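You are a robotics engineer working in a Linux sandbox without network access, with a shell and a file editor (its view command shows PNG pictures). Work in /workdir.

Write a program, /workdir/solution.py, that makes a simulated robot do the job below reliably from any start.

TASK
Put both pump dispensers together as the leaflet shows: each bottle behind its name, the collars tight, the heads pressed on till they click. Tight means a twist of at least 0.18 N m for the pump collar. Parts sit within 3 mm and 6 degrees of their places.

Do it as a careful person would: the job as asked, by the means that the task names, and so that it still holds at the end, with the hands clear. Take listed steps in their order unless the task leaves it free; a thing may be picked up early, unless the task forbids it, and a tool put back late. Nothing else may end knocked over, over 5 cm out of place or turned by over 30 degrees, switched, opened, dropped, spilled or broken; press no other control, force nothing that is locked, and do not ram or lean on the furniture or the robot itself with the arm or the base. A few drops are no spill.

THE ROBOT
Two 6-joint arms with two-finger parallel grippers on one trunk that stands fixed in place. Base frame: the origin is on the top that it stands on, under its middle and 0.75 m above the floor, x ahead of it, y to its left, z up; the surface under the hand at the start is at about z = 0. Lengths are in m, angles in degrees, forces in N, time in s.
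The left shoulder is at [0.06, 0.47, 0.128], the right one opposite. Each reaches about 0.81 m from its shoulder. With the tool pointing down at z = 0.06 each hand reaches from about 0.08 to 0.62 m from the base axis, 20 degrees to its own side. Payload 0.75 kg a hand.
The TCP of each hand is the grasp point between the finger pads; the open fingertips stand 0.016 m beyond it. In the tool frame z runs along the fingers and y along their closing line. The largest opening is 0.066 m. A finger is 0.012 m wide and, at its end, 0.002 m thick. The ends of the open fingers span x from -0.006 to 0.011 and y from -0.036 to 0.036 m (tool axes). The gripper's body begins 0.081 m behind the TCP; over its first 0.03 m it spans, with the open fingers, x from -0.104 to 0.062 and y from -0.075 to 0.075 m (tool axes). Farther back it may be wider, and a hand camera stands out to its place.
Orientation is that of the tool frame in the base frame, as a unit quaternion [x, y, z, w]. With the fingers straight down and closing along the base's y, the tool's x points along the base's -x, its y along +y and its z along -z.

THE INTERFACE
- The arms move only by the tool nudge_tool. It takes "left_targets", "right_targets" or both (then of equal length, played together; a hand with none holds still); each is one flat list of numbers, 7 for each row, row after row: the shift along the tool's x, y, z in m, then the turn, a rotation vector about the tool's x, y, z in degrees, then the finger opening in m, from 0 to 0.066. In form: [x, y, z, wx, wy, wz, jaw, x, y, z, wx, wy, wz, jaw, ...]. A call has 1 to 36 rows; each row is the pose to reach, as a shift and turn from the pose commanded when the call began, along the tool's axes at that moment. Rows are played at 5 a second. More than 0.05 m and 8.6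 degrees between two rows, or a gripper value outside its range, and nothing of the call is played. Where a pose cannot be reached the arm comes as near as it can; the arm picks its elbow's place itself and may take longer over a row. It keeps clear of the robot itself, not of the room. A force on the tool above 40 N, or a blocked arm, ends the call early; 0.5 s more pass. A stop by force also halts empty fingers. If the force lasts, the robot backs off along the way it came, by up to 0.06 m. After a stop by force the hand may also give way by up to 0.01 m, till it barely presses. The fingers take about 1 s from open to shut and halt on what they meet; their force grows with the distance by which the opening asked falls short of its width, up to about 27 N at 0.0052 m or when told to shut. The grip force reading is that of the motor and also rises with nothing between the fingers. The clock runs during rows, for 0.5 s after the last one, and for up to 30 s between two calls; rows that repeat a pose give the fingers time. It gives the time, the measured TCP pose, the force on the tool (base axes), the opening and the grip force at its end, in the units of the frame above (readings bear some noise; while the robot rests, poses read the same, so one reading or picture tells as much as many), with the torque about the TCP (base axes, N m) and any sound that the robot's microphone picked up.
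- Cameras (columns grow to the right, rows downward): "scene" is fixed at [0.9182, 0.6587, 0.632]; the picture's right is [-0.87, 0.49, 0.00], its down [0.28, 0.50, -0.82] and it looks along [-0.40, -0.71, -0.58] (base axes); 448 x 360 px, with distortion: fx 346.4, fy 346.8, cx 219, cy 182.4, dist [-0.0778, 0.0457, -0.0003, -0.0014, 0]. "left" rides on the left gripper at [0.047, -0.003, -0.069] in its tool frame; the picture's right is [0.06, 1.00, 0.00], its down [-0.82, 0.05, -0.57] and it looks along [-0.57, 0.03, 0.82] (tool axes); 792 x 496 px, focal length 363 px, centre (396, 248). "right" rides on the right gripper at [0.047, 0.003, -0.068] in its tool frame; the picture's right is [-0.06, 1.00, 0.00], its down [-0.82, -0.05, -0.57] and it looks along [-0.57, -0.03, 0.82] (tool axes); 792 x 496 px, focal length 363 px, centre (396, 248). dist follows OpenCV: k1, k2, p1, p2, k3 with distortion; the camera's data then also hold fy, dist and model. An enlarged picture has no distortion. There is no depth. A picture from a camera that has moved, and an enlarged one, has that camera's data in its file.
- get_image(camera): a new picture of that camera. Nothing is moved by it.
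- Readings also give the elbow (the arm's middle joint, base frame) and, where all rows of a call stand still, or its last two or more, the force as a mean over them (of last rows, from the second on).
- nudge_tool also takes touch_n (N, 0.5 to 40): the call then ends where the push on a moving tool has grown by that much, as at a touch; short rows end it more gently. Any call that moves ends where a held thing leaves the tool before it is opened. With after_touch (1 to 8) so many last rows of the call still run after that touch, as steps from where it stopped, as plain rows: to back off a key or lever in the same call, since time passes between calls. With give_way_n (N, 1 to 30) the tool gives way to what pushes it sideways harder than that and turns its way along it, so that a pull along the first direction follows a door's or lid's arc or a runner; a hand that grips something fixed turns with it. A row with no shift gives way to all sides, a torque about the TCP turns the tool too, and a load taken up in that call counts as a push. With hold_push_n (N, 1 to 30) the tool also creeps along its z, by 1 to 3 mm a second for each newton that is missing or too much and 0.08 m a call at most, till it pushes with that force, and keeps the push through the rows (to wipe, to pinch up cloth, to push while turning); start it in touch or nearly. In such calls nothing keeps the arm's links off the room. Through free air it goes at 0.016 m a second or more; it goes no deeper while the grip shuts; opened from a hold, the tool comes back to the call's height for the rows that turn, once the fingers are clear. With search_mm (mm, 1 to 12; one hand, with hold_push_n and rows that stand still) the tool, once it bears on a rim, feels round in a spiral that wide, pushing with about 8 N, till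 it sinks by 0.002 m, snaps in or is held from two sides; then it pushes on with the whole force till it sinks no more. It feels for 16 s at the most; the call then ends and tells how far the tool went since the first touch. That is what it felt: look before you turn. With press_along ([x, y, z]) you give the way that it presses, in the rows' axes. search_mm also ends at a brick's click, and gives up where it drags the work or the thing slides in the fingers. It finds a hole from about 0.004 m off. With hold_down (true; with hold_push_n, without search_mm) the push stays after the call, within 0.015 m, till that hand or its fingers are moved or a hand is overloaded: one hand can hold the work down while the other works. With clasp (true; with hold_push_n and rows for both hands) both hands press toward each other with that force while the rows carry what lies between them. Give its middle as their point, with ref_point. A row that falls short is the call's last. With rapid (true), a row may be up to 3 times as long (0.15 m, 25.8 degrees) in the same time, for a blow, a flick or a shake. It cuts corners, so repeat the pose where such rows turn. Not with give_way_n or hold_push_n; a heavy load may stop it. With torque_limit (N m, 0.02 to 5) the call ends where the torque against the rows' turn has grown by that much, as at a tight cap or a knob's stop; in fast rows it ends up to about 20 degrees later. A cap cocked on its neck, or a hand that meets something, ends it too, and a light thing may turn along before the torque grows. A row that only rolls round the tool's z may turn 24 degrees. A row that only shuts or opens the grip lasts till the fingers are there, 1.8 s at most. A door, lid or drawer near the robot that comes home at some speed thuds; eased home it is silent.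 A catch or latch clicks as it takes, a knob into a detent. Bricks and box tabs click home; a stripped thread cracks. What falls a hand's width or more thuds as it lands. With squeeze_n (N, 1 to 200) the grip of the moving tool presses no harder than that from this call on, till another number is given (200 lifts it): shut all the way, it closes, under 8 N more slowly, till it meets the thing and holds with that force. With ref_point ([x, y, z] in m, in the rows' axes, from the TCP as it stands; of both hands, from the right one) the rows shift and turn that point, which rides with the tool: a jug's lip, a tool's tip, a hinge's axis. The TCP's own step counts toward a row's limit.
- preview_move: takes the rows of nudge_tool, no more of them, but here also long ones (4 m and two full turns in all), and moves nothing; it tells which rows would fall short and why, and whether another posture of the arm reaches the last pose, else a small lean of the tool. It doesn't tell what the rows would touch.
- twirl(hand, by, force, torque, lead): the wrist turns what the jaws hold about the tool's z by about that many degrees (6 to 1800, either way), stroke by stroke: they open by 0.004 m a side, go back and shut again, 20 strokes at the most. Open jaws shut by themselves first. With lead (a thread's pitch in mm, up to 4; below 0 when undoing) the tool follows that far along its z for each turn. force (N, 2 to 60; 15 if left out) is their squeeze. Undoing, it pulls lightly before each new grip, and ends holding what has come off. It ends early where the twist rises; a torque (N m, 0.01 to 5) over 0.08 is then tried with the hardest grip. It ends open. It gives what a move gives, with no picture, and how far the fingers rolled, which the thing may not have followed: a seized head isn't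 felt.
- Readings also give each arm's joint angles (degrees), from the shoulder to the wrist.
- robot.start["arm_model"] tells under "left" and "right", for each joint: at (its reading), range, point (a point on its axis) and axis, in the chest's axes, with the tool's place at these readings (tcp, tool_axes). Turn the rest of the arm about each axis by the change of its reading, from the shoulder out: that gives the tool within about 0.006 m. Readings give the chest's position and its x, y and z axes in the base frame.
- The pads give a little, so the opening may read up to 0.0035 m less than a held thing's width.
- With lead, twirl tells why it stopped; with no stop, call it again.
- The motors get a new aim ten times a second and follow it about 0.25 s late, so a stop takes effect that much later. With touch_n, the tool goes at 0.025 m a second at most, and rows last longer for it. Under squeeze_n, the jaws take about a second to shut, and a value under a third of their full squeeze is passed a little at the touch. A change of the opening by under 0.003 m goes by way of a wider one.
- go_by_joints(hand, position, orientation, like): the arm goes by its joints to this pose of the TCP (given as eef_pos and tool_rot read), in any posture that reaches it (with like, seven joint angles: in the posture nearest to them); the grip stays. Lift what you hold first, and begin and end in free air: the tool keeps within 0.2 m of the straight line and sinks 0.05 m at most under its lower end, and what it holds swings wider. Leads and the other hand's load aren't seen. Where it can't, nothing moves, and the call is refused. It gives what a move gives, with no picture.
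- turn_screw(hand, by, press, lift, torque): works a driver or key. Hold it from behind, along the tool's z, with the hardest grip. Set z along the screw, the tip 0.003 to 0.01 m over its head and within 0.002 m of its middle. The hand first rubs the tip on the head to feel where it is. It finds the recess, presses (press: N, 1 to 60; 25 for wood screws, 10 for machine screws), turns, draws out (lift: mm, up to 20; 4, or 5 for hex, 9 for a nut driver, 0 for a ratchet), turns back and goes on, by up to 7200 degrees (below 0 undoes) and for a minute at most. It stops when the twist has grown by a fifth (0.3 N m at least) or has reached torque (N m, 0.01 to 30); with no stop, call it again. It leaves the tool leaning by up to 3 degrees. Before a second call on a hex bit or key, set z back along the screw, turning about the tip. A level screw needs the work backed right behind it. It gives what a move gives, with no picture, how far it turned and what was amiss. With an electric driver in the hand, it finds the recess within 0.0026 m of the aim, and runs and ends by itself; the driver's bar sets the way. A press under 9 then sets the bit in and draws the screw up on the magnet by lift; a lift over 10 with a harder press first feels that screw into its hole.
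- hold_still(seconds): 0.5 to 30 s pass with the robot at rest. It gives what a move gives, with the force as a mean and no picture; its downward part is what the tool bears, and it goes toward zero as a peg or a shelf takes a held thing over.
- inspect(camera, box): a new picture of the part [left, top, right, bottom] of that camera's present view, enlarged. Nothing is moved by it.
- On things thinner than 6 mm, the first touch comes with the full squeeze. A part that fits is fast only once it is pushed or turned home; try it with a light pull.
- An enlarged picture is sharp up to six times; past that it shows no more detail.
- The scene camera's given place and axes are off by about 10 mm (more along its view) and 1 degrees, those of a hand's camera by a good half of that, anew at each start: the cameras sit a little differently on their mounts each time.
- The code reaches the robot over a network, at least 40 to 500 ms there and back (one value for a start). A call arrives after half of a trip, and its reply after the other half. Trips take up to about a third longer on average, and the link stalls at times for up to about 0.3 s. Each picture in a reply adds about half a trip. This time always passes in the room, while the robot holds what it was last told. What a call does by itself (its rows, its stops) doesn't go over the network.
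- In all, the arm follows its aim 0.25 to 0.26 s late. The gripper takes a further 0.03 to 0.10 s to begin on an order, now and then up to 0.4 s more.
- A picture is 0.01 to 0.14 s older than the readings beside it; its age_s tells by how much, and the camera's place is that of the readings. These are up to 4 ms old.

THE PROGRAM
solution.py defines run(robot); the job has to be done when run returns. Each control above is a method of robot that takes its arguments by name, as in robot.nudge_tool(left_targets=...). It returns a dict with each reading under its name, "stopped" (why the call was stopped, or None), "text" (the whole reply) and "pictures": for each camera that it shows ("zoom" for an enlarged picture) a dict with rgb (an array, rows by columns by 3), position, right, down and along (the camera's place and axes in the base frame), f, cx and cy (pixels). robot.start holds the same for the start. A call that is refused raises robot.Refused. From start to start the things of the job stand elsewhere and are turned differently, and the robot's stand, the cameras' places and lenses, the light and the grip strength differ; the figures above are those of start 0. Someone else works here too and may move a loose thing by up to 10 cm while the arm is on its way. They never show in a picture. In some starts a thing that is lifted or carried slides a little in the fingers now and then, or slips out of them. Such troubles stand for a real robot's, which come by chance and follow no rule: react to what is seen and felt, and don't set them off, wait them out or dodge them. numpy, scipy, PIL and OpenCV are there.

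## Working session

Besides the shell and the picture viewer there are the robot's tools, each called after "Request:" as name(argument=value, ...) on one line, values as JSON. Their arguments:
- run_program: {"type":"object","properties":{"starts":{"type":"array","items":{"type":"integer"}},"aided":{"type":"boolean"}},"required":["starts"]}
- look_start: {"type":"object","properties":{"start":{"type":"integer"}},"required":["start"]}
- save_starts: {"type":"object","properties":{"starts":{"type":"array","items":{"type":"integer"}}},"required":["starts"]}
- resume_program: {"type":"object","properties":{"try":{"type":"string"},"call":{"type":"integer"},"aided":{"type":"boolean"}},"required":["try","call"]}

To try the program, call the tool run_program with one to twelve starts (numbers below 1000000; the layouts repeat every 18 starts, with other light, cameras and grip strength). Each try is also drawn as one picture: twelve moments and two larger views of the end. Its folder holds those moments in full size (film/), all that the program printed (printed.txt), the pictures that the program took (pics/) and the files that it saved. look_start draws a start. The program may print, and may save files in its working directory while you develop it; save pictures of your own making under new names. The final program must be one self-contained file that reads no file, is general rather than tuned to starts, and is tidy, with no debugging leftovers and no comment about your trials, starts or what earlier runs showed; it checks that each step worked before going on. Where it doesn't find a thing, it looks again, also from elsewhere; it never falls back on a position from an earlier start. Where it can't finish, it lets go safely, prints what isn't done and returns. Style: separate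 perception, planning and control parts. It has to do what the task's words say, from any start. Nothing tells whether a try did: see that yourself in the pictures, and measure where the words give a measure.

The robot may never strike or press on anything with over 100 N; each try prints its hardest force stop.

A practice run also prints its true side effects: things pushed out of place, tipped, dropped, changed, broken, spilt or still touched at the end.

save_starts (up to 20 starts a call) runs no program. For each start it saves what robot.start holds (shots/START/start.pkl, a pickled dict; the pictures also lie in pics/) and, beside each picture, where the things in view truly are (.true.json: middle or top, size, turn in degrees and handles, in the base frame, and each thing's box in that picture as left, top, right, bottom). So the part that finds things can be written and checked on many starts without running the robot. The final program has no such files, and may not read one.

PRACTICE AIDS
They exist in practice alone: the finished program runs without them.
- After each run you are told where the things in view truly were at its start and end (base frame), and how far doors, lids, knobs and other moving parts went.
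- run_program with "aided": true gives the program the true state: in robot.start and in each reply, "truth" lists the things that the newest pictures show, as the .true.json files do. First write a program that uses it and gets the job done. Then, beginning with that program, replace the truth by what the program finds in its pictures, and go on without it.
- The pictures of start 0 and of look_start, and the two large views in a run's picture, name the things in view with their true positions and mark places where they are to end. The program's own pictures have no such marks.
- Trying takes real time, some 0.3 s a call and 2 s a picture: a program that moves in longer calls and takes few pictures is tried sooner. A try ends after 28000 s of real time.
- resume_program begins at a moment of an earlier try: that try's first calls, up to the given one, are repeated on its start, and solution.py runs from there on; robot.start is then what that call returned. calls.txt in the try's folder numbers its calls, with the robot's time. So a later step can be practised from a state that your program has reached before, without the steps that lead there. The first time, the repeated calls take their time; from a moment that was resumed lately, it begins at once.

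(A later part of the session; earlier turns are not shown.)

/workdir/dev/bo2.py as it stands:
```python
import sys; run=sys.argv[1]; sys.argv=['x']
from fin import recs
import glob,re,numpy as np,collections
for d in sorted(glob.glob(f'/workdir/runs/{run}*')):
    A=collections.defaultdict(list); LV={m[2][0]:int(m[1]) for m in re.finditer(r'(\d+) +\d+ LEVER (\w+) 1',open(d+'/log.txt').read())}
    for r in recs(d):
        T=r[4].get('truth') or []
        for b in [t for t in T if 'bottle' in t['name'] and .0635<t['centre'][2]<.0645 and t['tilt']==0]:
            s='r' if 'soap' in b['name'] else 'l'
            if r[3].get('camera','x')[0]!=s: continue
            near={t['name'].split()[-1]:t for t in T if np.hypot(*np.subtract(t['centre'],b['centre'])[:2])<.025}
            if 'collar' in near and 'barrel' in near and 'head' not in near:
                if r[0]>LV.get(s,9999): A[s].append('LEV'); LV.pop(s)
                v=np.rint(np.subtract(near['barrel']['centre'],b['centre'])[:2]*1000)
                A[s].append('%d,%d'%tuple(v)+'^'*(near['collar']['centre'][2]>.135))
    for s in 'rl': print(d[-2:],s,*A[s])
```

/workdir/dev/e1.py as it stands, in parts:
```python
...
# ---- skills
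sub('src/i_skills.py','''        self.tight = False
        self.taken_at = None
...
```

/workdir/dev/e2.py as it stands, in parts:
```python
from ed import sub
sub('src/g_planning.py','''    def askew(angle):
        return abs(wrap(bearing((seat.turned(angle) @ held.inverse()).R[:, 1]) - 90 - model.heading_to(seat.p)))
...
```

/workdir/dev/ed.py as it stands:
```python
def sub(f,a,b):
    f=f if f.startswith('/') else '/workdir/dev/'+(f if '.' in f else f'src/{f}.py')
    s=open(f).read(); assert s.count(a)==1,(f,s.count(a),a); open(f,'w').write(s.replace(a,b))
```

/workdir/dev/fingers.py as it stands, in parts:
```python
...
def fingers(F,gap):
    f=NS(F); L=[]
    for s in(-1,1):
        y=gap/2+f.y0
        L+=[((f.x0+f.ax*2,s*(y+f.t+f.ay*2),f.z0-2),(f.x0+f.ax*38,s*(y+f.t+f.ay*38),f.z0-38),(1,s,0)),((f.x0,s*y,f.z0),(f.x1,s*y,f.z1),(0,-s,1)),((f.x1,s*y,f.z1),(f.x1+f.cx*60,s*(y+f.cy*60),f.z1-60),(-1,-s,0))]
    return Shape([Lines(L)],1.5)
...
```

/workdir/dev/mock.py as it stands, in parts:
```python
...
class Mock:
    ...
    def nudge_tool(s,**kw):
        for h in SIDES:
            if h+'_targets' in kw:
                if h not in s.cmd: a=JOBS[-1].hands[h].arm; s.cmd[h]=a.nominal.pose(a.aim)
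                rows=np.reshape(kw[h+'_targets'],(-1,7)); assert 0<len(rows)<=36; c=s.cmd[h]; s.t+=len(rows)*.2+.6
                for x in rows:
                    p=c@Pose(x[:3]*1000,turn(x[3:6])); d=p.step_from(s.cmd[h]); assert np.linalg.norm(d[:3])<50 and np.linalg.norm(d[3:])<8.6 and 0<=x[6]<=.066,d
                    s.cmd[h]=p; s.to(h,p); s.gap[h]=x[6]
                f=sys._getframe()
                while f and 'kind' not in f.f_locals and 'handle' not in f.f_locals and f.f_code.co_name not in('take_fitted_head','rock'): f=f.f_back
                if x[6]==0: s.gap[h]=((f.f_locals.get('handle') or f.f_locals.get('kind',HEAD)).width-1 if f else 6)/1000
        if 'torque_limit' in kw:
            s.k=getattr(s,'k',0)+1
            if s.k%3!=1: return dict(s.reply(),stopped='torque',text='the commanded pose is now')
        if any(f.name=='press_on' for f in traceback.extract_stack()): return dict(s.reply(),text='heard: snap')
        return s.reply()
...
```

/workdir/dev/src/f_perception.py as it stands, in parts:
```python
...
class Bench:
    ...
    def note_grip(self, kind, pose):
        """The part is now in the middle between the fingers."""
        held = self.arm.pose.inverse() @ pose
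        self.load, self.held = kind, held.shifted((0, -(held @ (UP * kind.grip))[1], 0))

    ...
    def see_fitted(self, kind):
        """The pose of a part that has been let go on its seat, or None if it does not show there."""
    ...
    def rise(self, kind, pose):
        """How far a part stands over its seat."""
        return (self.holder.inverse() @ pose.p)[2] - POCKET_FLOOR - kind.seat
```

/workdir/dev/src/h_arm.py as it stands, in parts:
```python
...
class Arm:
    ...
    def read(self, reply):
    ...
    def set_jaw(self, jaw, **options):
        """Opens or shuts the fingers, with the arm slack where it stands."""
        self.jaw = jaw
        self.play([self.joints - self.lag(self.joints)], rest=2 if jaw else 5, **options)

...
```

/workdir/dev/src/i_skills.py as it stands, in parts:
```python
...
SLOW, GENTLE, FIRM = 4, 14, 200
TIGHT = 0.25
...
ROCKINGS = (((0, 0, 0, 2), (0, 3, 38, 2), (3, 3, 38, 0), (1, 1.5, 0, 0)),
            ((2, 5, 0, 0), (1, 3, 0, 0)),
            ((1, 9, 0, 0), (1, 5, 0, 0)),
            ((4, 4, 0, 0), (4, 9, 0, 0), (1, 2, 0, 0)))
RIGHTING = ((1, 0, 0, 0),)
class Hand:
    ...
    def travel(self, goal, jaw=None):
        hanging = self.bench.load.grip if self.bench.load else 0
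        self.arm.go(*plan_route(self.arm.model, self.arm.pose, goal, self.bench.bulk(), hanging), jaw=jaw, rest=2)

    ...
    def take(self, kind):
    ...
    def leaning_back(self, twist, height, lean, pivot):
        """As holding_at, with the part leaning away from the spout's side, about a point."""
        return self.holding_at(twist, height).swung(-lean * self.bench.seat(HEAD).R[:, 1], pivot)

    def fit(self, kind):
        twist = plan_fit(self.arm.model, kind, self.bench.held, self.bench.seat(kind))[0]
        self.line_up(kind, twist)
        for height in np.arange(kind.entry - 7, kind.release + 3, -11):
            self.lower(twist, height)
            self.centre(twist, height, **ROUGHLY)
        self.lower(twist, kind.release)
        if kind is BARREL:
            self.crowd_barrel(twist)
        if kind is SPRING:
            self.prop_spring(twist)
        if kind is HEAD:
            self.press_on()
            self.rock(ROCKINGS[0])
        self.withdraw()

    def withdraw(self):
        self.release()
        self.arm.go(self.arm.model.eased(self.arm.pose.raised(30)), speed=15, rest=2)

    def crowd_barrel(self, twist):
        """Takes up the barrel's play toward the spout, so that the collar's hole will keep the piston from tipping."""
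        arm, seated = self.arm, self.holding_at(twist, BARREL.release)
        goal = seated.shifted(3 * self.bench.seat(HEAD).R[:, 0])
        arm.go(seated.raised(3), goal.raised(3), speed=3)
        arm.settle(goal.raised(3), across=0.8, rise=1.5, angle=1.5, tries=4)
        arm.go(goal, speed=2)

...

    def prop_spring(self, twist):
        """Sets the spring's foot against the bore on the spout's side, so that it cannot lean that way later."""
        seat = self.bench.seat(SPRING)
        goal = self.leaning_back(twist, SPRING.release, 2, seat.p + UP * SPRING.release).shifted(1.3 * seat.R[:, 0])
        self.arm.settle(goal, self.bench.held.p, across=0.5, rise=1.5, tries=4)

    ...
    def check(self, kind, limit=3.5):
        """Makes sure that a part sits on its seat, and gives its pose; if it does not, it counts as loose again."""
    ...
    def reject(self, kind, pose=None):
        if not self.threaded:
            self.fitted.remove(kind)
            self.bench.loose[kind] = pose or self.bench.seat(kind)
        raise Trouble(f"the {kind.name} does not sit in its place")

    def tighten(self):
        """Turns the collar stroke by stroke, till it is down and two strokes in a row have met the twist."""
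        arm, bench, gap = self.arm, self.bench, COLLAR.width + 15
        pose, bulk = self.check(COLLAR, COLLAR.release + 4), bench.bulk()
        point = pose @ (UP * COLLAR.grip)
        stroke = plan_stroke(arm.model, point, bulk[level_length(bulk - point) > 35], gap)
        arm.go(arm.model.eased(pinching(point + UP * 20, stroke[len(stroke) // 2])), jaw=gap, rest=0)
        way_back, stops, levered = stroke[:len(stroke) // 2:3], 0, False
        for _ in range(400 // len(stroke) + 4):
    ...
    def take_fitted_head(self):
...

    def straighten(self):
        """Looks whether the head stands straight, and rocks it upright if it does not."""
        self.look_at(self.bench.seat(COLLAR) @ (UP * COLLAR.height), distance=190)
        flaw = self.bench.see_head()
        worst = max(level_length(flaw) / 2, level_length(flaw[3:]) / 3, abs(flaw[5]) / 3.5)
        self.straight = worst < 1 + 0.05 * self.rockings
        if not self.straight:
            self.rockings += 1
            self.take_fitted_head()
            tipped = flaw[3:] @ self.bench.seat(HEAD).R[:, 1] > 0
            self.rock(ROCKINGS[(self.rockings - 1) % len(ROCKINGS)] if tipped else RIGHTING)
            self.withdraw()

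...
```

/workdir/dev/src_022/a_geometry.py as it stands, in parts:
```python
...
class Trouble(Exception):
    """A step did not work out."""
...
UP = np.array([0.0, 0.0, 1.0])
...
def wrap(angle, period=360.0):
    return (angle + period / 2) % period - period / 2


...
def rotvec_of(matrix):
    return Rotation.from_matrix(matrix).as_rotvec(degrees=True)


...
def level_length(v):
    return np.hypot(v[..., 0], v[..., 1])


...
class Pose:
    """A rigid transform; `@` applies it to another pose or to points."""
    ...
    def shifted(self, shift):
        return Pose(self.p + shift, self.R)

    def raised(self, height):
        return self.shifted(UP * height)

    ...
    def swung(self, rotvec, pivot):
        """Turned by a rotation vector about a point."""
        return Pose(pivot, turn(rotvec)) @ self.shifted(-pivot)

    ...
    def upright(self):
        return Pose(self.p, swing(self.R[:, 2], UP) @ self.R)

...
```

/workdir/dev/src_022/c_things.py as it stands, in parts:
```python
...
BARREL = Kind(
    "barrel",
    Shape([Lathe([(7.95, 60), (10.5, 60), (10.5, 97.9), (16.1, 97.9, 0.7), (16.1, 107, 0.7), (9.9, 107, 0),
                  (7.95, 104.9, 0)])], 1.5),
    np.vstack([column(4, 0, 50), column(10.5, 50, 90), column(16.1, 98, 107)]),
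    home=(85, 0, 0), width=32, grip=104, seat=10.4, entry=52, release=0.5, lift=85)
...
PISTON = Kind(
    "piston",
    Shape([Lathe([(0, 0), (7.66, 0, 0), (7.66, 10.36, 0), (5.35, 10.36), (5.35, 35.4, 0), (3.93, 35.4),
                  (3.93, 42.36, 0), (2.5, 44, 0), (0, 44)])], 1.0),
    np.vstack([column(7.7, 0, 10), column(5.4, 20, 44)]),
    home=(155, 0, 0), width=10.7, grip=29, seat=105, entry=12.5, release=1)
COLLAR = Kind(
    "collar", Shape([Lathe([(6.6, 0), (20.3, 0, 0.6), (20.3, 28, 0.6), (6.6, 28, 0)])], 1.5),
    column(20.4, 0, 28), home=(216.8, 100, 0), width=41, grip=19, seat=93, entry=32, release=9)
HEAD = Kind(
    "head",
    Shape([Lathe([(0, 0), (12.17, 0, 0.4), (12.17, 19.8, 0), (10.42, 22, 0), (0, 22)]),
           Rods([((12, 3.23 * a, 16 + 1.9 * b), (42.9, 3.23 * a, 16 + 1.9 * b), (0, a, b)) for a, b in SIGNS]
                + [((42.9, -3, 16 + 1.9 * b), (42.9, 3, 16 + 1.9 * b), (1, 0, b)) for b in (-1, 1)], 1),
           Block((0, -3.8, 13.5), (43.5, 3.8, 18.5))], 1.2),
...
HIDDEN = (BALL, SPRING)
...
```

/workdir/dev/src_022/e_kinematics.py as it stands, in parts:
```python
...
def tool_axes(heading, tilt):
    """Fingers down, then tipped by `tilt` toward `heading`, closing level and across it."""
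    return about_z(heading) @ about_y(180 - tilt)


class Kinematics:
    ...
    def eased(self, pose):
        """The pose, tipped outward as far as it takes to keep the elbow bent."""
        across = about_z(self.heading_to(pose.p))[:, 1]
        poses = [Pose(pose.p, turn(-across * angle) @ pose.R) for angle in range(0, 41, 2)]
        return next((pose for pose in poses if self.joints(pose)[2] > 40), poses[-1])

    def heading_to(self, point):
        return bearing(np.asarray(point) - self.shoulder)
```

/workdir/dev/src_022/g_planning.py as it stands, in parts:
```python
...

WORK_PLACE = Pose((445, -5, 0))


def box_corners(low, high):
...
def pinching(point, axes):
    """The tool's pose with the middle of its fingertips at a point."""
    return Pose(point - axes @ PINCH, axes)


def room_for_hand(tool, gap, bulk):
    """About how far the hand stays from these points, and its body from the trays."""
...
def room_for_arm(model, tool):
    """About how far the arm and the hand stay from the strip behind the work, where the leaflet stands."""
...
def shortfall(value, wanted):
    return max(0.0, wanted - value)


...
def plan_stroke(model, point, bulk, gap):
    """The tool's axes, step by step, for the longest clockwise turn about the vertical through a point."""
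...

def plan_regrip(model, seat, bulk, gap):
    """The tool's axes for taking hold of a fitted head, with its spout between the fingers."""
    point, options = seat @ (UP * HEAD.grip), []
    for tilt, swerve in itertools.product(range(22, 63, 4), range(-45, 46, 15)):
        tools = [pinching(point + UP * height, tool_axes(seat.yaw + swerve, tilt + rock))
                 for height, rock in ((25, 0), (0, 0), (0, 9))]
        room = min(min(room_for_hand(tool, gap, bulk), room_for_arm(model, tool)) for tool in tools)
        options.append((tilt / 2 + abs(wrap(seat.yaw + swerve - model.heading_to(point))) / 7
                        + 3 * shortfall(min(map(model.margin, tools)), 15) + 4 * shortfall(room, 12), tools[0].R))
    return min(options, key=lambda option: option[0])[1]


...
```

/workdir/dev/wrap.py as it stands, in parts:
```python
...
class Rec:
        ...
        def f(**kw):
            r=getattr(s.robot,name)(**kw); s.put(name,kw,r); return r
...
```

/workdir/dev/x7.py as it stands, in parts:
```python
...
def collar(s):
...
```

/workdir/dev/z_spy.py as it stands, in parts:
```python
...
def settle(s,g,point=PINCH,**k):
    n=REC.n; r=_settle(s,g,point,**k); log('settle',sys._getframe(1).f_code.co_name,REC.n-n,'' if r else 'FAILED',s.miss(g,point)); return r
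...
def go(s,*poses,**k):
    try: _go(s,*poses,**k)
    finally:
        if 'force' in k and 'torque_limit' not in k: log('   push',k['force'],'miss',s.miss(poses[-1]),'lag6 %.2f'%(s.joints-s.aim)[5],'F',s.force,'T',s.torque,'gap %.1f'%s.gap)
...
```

```bash
cd /workdir/dev
python3 - <<'EOF'
from ed import sub
s=open('src/i_skills.py').read()
i=s.index('    def crowd_barrel'); j=s.index('    def prop_spring'); s=s[:i]+s[j:]
i=s.index('    def tighten'); j=s.index('    def straighten')
s=s[:i]+'''    def turn_collar(self, rise=-np.inf):
        """Turns the collar stroke by stroke, down to a height or till two strokes in a row have met the twist."""
        arm, bench, gap = self.arm, self.bench, COLLAR.width + 15
        pose, bulk = self.check(COLLAR, COLLAR.release + 4), bench.bulk()
        point = pose @ (UP * COLLAR.grip)
        stroke = plan_stroke(arm.model, point, bulk[level_length(bulk - point) > 35], gap)
        arm.go(arm.model.eased(pinching(point + UP * 20, stroke[len(stroke) // 2])), jaw=gap, rest=1)
        way_back, stops = stroke[:len(stroke) // 2:3], 0
        for _ in range(400 // len(stroke) + 4):
            arm.go(*[pinching(point, axes) for axes in way_back[::-1]], rest=2)
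            pose = bench.see_fitted(COLLAR)
            if not pose:
                raise Trouble("the collar does not show between the fingers")
            point, way_back = pose @ (UP * COLLAR.grip), stroke[::3]
            arm.settle(pinching(point, stroke[0]), across=1.2, rise=2, angle=2, tries=3)
            arm.set_jaw(0, squeeze_n=20)
            self.threaded = True
            try:
                arm.go(*[pinching(point, axes) for axes in stroke[1:]], force=-2 * UP, torque_limit=TIGHT)
                stops = 0
            except Stopped as stop:
                way_back = [axes for axes in way_back if rotvec_of(axes @ arm.pose.R.T)[2] > -8]
                stops += "torque" in str(stop)
            arm.set_jaw(gap)
            self.tight = stops >= 2 and bench.rise(COLLAR, pose) < 3
            if self.tight or bench.rise(COLLAR, pose) < rise:
                return arm.go(arm.model.eased(arm.pose.raised(45)), speed=15, rest=2)
        raise Trouble("the collar does not get tight")

    def take_fitted(self, kind, height, squeeze):
        """Takes hold of a part on its seat, at a height over its foot."""
        arm, bench, gap = self.arm, self.bench, kind.width + 24
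        seat, bulk = bench.seat(kind), bench.bulk()
        axes = plan_regrip(arm.model, seat.raised(height), bulk[level_length(bulk - seat.p) > 46], gap)
        self.travel(pinching(seat @ (UP * height), axes).raised(25), gap)
        pose = bench.see_fitted(kind)
        if not pose:
            raise Trouble(f"the {kind.name} does not show between the fingers")
        grip = pinching(pose @ (UP * height), axes)
        arm.go(grip.raised(20), grip.raised(1), speed=15)
        arm.settle(grip, across=1.2, rise=1.5, angle=1.5, tries=3)
        arm.set_jaw(0, squeeze_n=squeeze)
        bench.note_grip(kind, pose)

    def lever_barrel(self):
        """Levers the barrel toward the spout with the piston, so that the collar's hole will prop the stem upright."""
        arm, bench = self.arm, self.bench
        self.take_fitted(PISTON, PISTON.grip + 3, GENTLE)
        seat, height = bench.seat(PISTON), bench.rise(PISTON, arm.pose @ bench.held)
        for lean, lift in ((MOST_LEAN, 1.5), (3, 0.5)):
            arm.go(self.leaning_back(0, height + lift, lean, seat.p).shifted(3 * seat.R[:, 0]), speed=2, rest=2)
        self.withdraw()

    def add(self, kind):
        """Takes the leaflet's step for one part, from whatever state that part is in."""
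        if kind not in self.fitted:
            if not self.bench.load:
                self.take(kind)
            self.fit(kind)
        if kind is COLLAR and not self.tight:
            self.turn_collar(rise=5)
            self.lever_barrel()
            self.turn_collar()
        if kind not in HIDDEN:
            self.check(kind)
        elif "thud" in self.arm.heard:
            self.reject(kind)

'''+s[j:]
open('src/i_skills.py','w').write(s)
sub('i_skills','''        if kind is BARREL:
            self.crowd_barrel(twist)
''','')
sub('i_skills','self.take_fitted_head()','self.take_fitted(HEAD, HEAD.grip, FIRM)')
sub('i_skills','''            self.rock(ROCKINGS[0])
''','''            self.rock(RIGHTING)
''')
sub('g_planning','''def plan_regrip(model, seat, bulk, gap):
    """The tool's axes for taking hold of a fitted head, with its spout between the fingers."""
    point, options = seat @ (UP * HEAD.grip), []
    for tilt, swerve in itertools.product(range(22, 63, 4), range(-45, 46, 15)):
        tools = [pinching(point + UP * height, tool_axes(seat.yaw + swerve, tilt + rock))
                 for height, rock in ((25, 0), (0, 0), (0, 9))]
        room = min(min(room_for_hand(tool, gap, bulk), room_for_arm(model, tool)) for tool in tools)
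        options.append((tilt / 2 + abs(wrap(seat.yaw + swerve - model.heading_to(point))) / 7
                        + 3 * shortfall(min(map(model.margin, tools)), 15) + 4 * shortfall(room, 12), tools[0].R))
''','''def plan_regrip(model, place, bulk, gap):
    """The tool's axes for taking hold of a fitted part from behind the spout, with room to lean it back."""
    options = []
    for tilt, swerve in itertools.product(range(18, 63, 4), range(-45, 46, 15)):
        grip = pinching(place.p, tool_axes(place.yaw + swerve, tilt))
        tools = [grip, grip.raised(25), grip.swung(-MOST_LEAN * place.R[:, 1], place.p)]
        room = min(min(room_for_hand(tool, gap, bulk), room_for_arm(model, tool)) for tool in tools)
        options.append((tilt / 2 + abs(swerve) / 6 + abs(wrap(place.yaw + swerve - model.heading_to(place.p))) / 7
                        + 3 * shortfall(min(map(model.margin, tools)), 15) + 4 * shortfall(room, 12), grip.R))
''')
sub('g_planning','''WORK_PLACE = Pose((445, -5, 0))
''','''WORK_PLACE = Pose((445, -5, 0))
MOST_LEAN = 13      # how far a fitted piston is ever leant back
''')
sub('mock.py',"not in('take_fitted_head','rock')","not in('lever_barrel','rock')")
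sub('mock.py',"f.f_locals.get('kind',HEAD)","f.f_locals.get('kind',PISTON if f.f_code.co_name=='lever_barrel' else HEAD)")
EOF
python3 v.py 023_start69 2 700 'v032[24]_held_spring*' 'v03[34][80]_held_spring*'
```

```text
4
```

View /tmp/a.png

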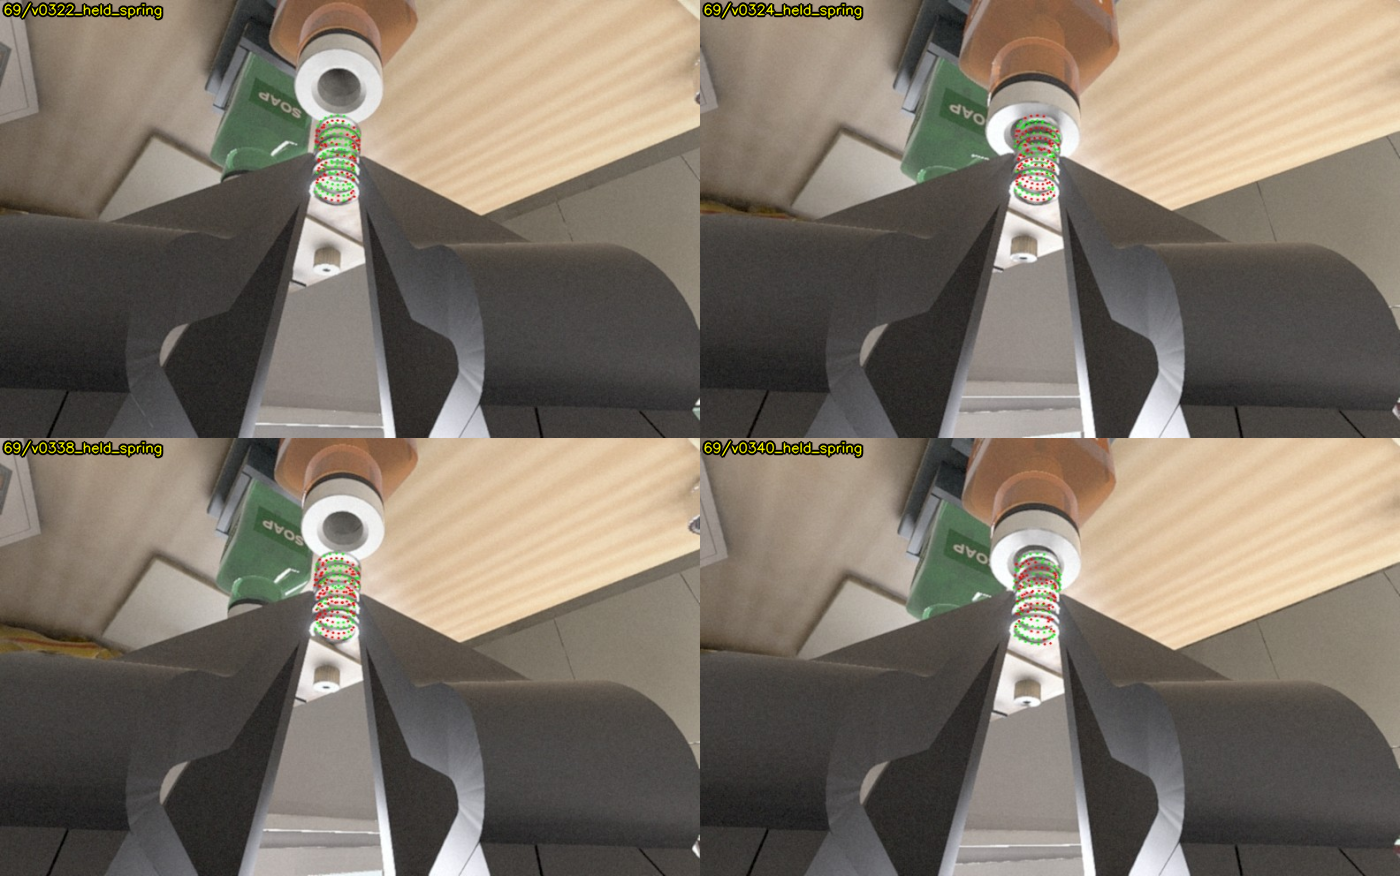

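```bash
cd /workdir/dev && wc -l src/*.py && cat src/f_perception.py
```

```text
  126 src/a_geometry.py
  219 src/b_solids.py
  178 src/c_things.py
  191 src/d_vision.py
   71 src/e_kinematics.py
  315 src/f_perception.py
  184 src/g_planning.py
  151 src/h_arm.py
  385 src/i_skills.py
  140 src/j_job.py
 1960 total
# --------------------------------------------------------------------------
# Perception: the hand cameras, and finding things with them
# --------------------------------------------------------------------------

ARM_ERRORS = np.array([1.5, 1.2, 1.5, 3, 3, 2.5, 1, 1, 1, 0.4, 0.4, 0.4, 2])


def eye_of(picture):
    axes = np.array([picture["right"], picture["down"], picture["along"]], float).T
    return Pose(1000 * np.asarray(picture["position"]), Rotation.from_matrix(axes).as_matrix())


def likely_poses(view, shape, poses, shifts, step, keep):
    """The most promising of all these poses at all these shifts."""
    scores = np.array([scan(view, shape, pose, shifts, 1.1 * step) for pose in poses])
    return [poses[scores[:, i].argmax()].shifted(shifts[i]) for i in best_apart(shifts, scores.max(0), keep, 2.1 * step)]


def locate(view, shape, guess, span, sigmas, turns=(0,), step=None, keep=3):
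    """The best match within `span` mm of a guess, at any of some turns about the vertical."""
    step = step or max(1.0, span / 14)
    shifts = grid((span, step), (span, step), (min(sigmas[2], 3 * step), 3 * step))
    reaches = np.geomspace(np.clip(1.2 * step * view.scale_at(guess.p), 3, 9), 1.5, 6)
    starts = likely_poses(view, shape, [guess.turned(angle) for angle in turns], shifts, step, keep)
    return best_of([refine([(view, shape)], start, stiffness(sigmas), start.raised(guess.p[2] - start.p[2]), reaches)
                    for start in starts])


def tint(view, points):
    """The shares of red, green and blue where these points show."""
    colour = sample(view.smooth, view.project(points)[None])[0].mean(0) + 1
    return colour / colour.sum()


def scene_view(robot, point, span):
    """An enlarged picture of the surroundings of a point, by the scene camera."""
    whole = View(robot.start["pictures"]["scene"], eye_of(robot.start["pictures"]["scene"]))
    middle, half = whole.project(point), span * whole.scale_at(point)
    box = np.clip([middle - half, middle + half], 0, whole.size - 1)
    picture = robot.inspect(camera="scene", box=np.int32(box).ravel().tolist())["pictures"]["zoom"]
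    return View(picture, eye_of(picture))


def name_contrast(view, holder):
    """The holder's turn that faces the camera, and the tint on its first pocket there less that on its second."""
    facing = 0 if (holder.inverse() @ view.eye.p)[0] > 0 else 180
    match = locate(view, HOLDER, holder, 48, (20, 20, 12, 2, 2, 3), (-3, 0, 3), step=2)
    first, second = (tint(view, match.pose.turned(facing) @ (NAME_PLATE + (0, y, 0))) for y in (-POCKET_Y, POCKET_Y))
    return facing, (first - second) * (match.score > 0.45)


class HandCamera:
    """A hand's camera. It learns where it sits on the hand, and how far the arm's readings are off."""

    def __init__(self, robot, arm):
        self.robot, self.arm = robot, arm
        self.mount = self.told_mount = arm.pose.inverse() @ eye_of(robot.start["pictures"][arm.side])
        self.sightings = []

    def picture(self):
        picture = self.robot.get_image(camera=self.arm.side)["pictures"][self.arm.side]
        self.arm.joints = self.arm.nominal.joints(eye_of(picture) @ self.told_mount.inverse())
        return picture

    def view(self):
        view = View(self.picture(), self.arm.pose @ self.mount)
        for way in (-1, 1):
            view.mask(self.arm.pose @ np.delete(finger_corners(self.arm.gap, way), 5, 0), 3)
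        return view

    def find_mount(self, shots):
        """Fits the camera's place to the fingers' edges, given (picture, gap) pairs; tells how well they match."""
        sights = [(View(picture, self.told_mount), finger_edges(gap)) for picture, gap in shots]
        shifts = grid((11, 1), (11, 1), (24, 2)) @ self.told_mount.R.T
        scores = sum(scan(view, shape, Pose(), shifts, 1.0, most=70) for view, shape in sights)
        prior = stiffness([4, 4, 9, 0.5, 0.5, 0.5], self.told_mount.R)
        match = max((refine(sights, Pose(shifts[i]), prior, Pose(), reaches=(9, 6, 4, 3, 2, 2))
                     for i in best_apart(shifts, scores, 4, 2.5)), key=lambda match: match.score)
        self.mount = match.pose.inverse() @ self.told_mount
        return match.score

    def add_sighting(self, name, height, match):
        """Fits the arm's errors so that things seen from several places lie still and level; tells this one's pose."""
        spread = np.linalg.inv(match.info / 4 + 1e-4 * np.eye(6)) + np.diag(np.repeat([0.3, 0.07], 3) ** 2)
        self.sightings.append((name, height, self.arm.joints, self.arm.pose.inverse() @ match.pose,
                               np.linalg.cholesky(np.linalg.inv(spread)).T))
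        level, places = {}, [self.arm.nominal.pose(sighting[2]).p for sighting in self.sightings]
        for key, z, joints, seen, _ in self.sightings:
            level[key] = (self.arm.model.pose(joints) @ seen).standing(z)

        def unpack(x):
            steps = x[len(ARM_ERRORS):].reshape(-1, 3)
            return (Kinematics(self.arm.side, x[:len(ARM_ERRORS)]),
                    {key: pose.stepped((dx, dy, 0, 0, 0, angle)) for (key, pose), (dx, dy, angle) in zip(level.items(), steps)})

        def misfit(x):
            model, poses = unpack(x)
            rows = [x[:len(ARM_ERRORS)] / ARM_ERRORS]
            for (key, _, joints, seen, trust), told in zip(self.sightings, places):
                tool = model.pose(joints)
                rows += [trust @ (tool @ seen).step_from(poses[key]), (tool.p - told) / 6]
            return np.concatenate(rows)

        first = np.concatenate([self.arm.model.errors, np.zeros(3 * len(level))])
        fit = least_squares(lambda change: misfit(first + change), 0 * first, loss="soft_l1", f_scale=2, ftol=1e-3)
        self.arm.model, poses = unpack(first + fit.x)
        return poses


class Bench:
    """What one hand has seen of the things, in its own arm's reckoning."""

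    def __init__(self, camera, assembly):
        self.camera, self.arm, self.assembly = camera, camera.arm, assembly
        self.side, self.inward = self.arm.side, -SIDES[self.arm.side]
        self.tray = self.holder = self.names = None
        self.bottle_tints = []
        self.loose = {}             # the poses of the parts that wait for their turn
        self.lost = set()           # those of them that have got away unseen
        self.load = None            # the kind of part that is in the fingers
        self.held = None            # its pose in the tool's frame
        self.offset = np.zeros(3)   # how far the next seat lies beside the pocket's axis

    def seat(self, kind):
        return (self.holder @ self.assembly.seat(self.side, kind)).upright().shifted(self.offset)

    def bulks(self, without=None):
        """Points on each of the things that stand about."""
        return ([self.tray @ stand_bulk(kind, self.inward) for kind in STANDS if kind is not without]
                + [pose @ kind.bulk for kind, pose in self.loose.items() if kind is not without]
                + ([self.holder @ self.assembly.bulk()] if self.holder and without is not HOLDER else []))

    def bulk(self, without=None):
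        return np.vstack(self.bulks(without))

    def floor_at(self, point):
        place = (self.tray.inverse() @ point)[:2] * (1, self.inward)
        return TRAY_TOP if np.all((place > TRAY_LOW) & (place < TRAY_HIGH)) else 0.0

    def see_tray(self, guess, span, turns):
        """Looks for the laden tray, and learns the arm's errors by it."""
        homes = {kind: home_on_tray(kind, self.inward) for kind in KINDS}
        laden = Shape([tray_shape(self.inward)]
                      + [Placed(kind.shape, home) for kind, home in homes.items() if kind is not SPRING], 3.5)
        view = self.camera.view()
        match = locate(view, laden, guess, span, (15, 15, 10, 3, 3, 4), turns, step=min(span / 9, 4))
        if match.score > 0.4:
            body = match.pose @ column(14, 30, 60)
            if view.shows(body).all():
                self.bottle_tints.append(tint(view, body))
            self.tray = self.camera.add_sighting("tray", TRAY_TOP, match)["tray"]
            self.loose = {kind: self.tray @ home for kind, home in homes.items()}
        return match.score > 0.4

    def search_holder(self):
        """The likeliest pose of the holder anywhere between the trays, or None."""
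        view, shape = self.camera.view(), self.assembly.shape()
        yaw = self.holder.yaw if self.holder else 0
        turns, least = (range(-42, 43, 6), 0.4) if self.assembly.parts() else (range(-90, 90, 6), 0.5)
        match = best_of([locate(view, shape, Pose((x, y, 0), about_z(yaw)), 60, (20, 20, 2, 1, 1, 6), turns, step=3, keep=1)
                         for x in (410, 530, 650) for y in (-120, 0, 120)])
        pose = Pose(match.pose.p * (1, 1, 0), about_z(yaw + wrap(match.pose.yaw - yaw, 180)))
        return pose if match.score > least else None

    def see_holder(self, view, span):
        """Follows the holder within `span` mm; tells the match, or None if too little of it shows."""
        shape, guess = self.assembly.shape(), self.holder.standing(0)
        if len(view.outline(shape, guess)[0]) < 100:
            return None
        turns, least = grid((span / 3, 3))[:, 0], 0.28 if self.assembly.parts() else 0.5
        match = locate(view, shape, guess, span, (span / 2, span / 2, 1.5, 0.5, 0.5, 2), turns, keep=3 if span > 5 else 1)
        if match.score < 1.2 * least:
            match = best_of([match, locate(view, shape, guess, max(span, 10), (10, 10, 5, 2, 2, 2), turns, keep=5)])
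        if match.score < least:
            raise HolderMoved("the holder has moved")
        self.holder = match.pose
        return match

    def level_by_holder(self):
        """Learns the arm's errors where the work is done, and looks for names on the holder's near side."""
        view = self.camera.view()
        match = self.see_holder(view, 24)
        self.names = name_contrast(view, self.holder)
        if match:
            poses = self.camera.add_sighting(len(self.camera.sightings), 0, match)
            self.holder = list(poses.values())[-1]

    def see_part(self, kind, span, angle):
        """Follows a loose part within `span` mm and an angle; tells whether it is there."""
        view = self.camera.view()
        view.covers = [Placed(tray_shape(self.inward), self.tray), Placed(self.assembly.shape(), self.holder)]
        view.covers += [Placed(other.shape, pose) for other, pose in self.loose.items() if other is not kind]
        turns = range(0, 360, 20) if kind is SPRING else grid((angle, 4))[:, 0] if kind.period else (0,)
        match = locate(view, kind.shape, self.loose[kind], span, (6, 6, 1.2, 1, 1, 8 if len(turns) > 1 else 2), turns)
        there = match.score > 0.35 and np.linalg.norm(match.pose.p - self.loose[kind].p) < 1.3 * span + 2
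        if there:
            self.loose[kind] = match.pose
        return there

    def search_part(self, kind):
        """Looks for a part far around the place where it was last known; tells whether it found it."""
        view = self.camera.view()
        for points in self.bulks(kind):
            view.mask(points, 1)
        turns = range(0, 360, 60) if kind is SPRING else range(0, kind.period or 1, 8)
        guess = self.loose[kind].standing(TRAY_TOP + kind.home[2])
        match = locate(view, kind.shape, guess, 140, (9, 9, 5, 1, 1, 8), turns, step=max(1.5, kind.width / 12), keep=8)
        if match.score > 0.35:
            pose, middle = match.pose.upright(), UP * kind.height / 2
            at_home = level_length(pose.p - (self.tray @ home_on_tray(kind, self.inward)).p) < 8
            floor = self.floor_at(pose.p) + kind.home[2] * at_home
            self.loose[kind] = Pose(view.on_plane(view.project(pose @ middle), floor + middle[2]) - middle, pose.R)
        return match.score > 0.35

    def note_grip(self, kind, pose):
        """The part is now in the middle between the fingers."""
        held = self.arm.pose.inverse() @ pose
        self.load, self.held = kind, held.shifted((0, -(held @ (UP * kind.grip))[1], 0))

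    def note_release(self):
        """A part that is let go over its seat drops into it; only the head has to be pressed on first."""
        kind, pose, fitted = self.load, self.arm.pose @ self.held, self.assembly.fitted[self.side]
        if kind not in fitted + [HEAD] and level_length(pose.p - self.seat(kind).p) < 7:
            fitted.append(kind)
        if kind not in fitted:
            self.loose[kind] = pose
            if not self.holds():
                self.lost.add(kind)
        self.load = self.held = None

    def holds(self):
        return self.load is not None and 0.6 * self.load.width < self.arm.gap < self.load.width + 3

    def see_held(self):
        """Finds how the part now sits in the fingers; gives the view, with the part as a cover."""
        kind, view, tool = self.load, self.camera.view(), self.arm.pose
        if not self.holds():
            raise Trouble(f"the {kind.name} is not in the fingers")
        guess, pinch = tool @ self.held, tool @ PINCH

        def drawn(start):
            prior = stiffness((1.2, 0.4, 1.2, 1, 3, 3), tool.R, pinch - start.p)
            return refine([(view, kind.shape)], start, prior, reaches=(7, 5, 3.5, 2.5, 2, 1.5))

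        most_tip, most_slide = (0, 4) if kind is BALL else (24, 9)
        tipped = [(guess @ Pose(R=about_z(spin))).swung(tip * tool.R[:, 1], pinch)
                  for tip, spin in grid((most_tip, 6), (18 * bool(kind.period), 6))]
        slides = grid((most_slide, 1), (0, 1), (most_slide, 1)) @ tool.R.T
        slid = best_of([drawn(start) for start in likely_poses(view, kind.shape, tipped, slides, 1, 2)])
        match = drawn(guess)
        match = slid if slid.score > 1.15 * match.score else match
        self.held = tool.inverse() @ match.pose
        return view.covered_by(Placed(kind.shape, match.pose))

    def see_seat(self, span):
        """Finds the held part, the holder, and the top of the part that the held one goes into or over."""
        view = self.see_held()
        self.see_holder(view, span)
        if self.load in GUIDES:
            self.see_axis(view, GUIDES[self.load])
        if self.load is HEAD and self.rise(HEAD, self.arm.pose @ self.held) > HEAD.entry - 1:
            self.see_stem(view)

    def rest_of(self, kind):
        return Placed(self.assembly.shape(without=(self.side, kind)), self.holder)

    def see_axis(self, view, guide):
        match, top = self.match_fitted(view, guide, (2, 2, 0.5, 1, 1, 1)), UP * guide.height
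        if match.count > 40 and match.score > 0.39:
            self.offset = (match.pose @ top - self.holder @ self.assembly.seat(self.side, guide) @ top) * (1, 1, 0)

    def see_stem(self, view):
        """Moves the seat from the axis to the tip of the piston, which may lean."""
        seat, top = self.seat(PISTON), UP * PISTON.height
        match = refine([(view.covered_by(self.rest_of(PISTON)), PISTON.shape)], seat,
                       stiffness((0.4, 0.4, 0.4, 2, 2, 1), pivot=UP * 5), reaches=(8, 6, 4, 3, 2, 1.5))
        self.offset = self.offset + (match.pose @ top - seat @ top) * (1, 1, 0)

    def match_fitted(self, view, kind, sigmas):
        """Matches a part near its seat, as far as the rest of the assembly lets it show."""
        view, seat = view.covered_by(self.rest_of(kind)), self.holder @ self.assembly.seat(self.side, kind)
        foot = self.holder @ self.assembly.seat(self.side, PISTON).p
        turns = grid(*[(9 * (kind in (PISTON, HEAD)), 3)] * 2, (10 * (kind is HEAD), 10))
        starts = likely_poses(view, kind.shape, [seat.swung(rotvec, foot) for rotvec in turns],
                              grid((sigmas[0], 1), (sigmas[1], 1), (sigmas[2], 1.5)), 1, 3)
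        return best_of([refine([(view, kind.shape)], start, stiffness(sigmas, pivot=UP * kind.height),
                               reaches=(6, 4, 3, 2, 1.5)) for start in [seat.shifted(self.offset)] + starts])

    def see_fitted(self, kind):
        """The pose of a part that has been let go on its seat, or None if it does not show there."""
        view = self.camera.view()
        match = self.match_fitted(view, kind, (3, 3, 9, 2, 2, 2))
        if match.score < 0.35:
            self.see_holder(view, 20)
            match = self.match_fitted(view, kind, (3, 3, 9, 2, 2, 2))
        if kind is HEAD:
            self.see_axis(view, COLLAR)
        return match.pose if match.score > 0.3 else None

    def see_head(self):
        """How far the fitted head is shifted and turned from where it belongs on the collar."""
        view = self.camera.view()
        self.see_holder(view, 20)
        self.see_axis(view, COLLAR)
        match, seat, middle = self.match_fitted(view, HEAD, (3, 3, 3, 3, 3, 3)), self.seat(HEAD), UP * HEAD.height / 2
        if match.score < 0.35:
            raise Trouble("the head does not show on its dispenser")
        place = view.on_plane(view.project(match.pose @ middle), (seat @ middle)[2]) - match.pose.R @ middle
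        return Pose(place, match.pose.R).step_from(seat)

    def rise(self, kind, pose):
        """How far a part stands over its seat."""
        return (self.holder.inverse() @ pose.p)[2] - POCKET_FLOOR - kind.seat
```

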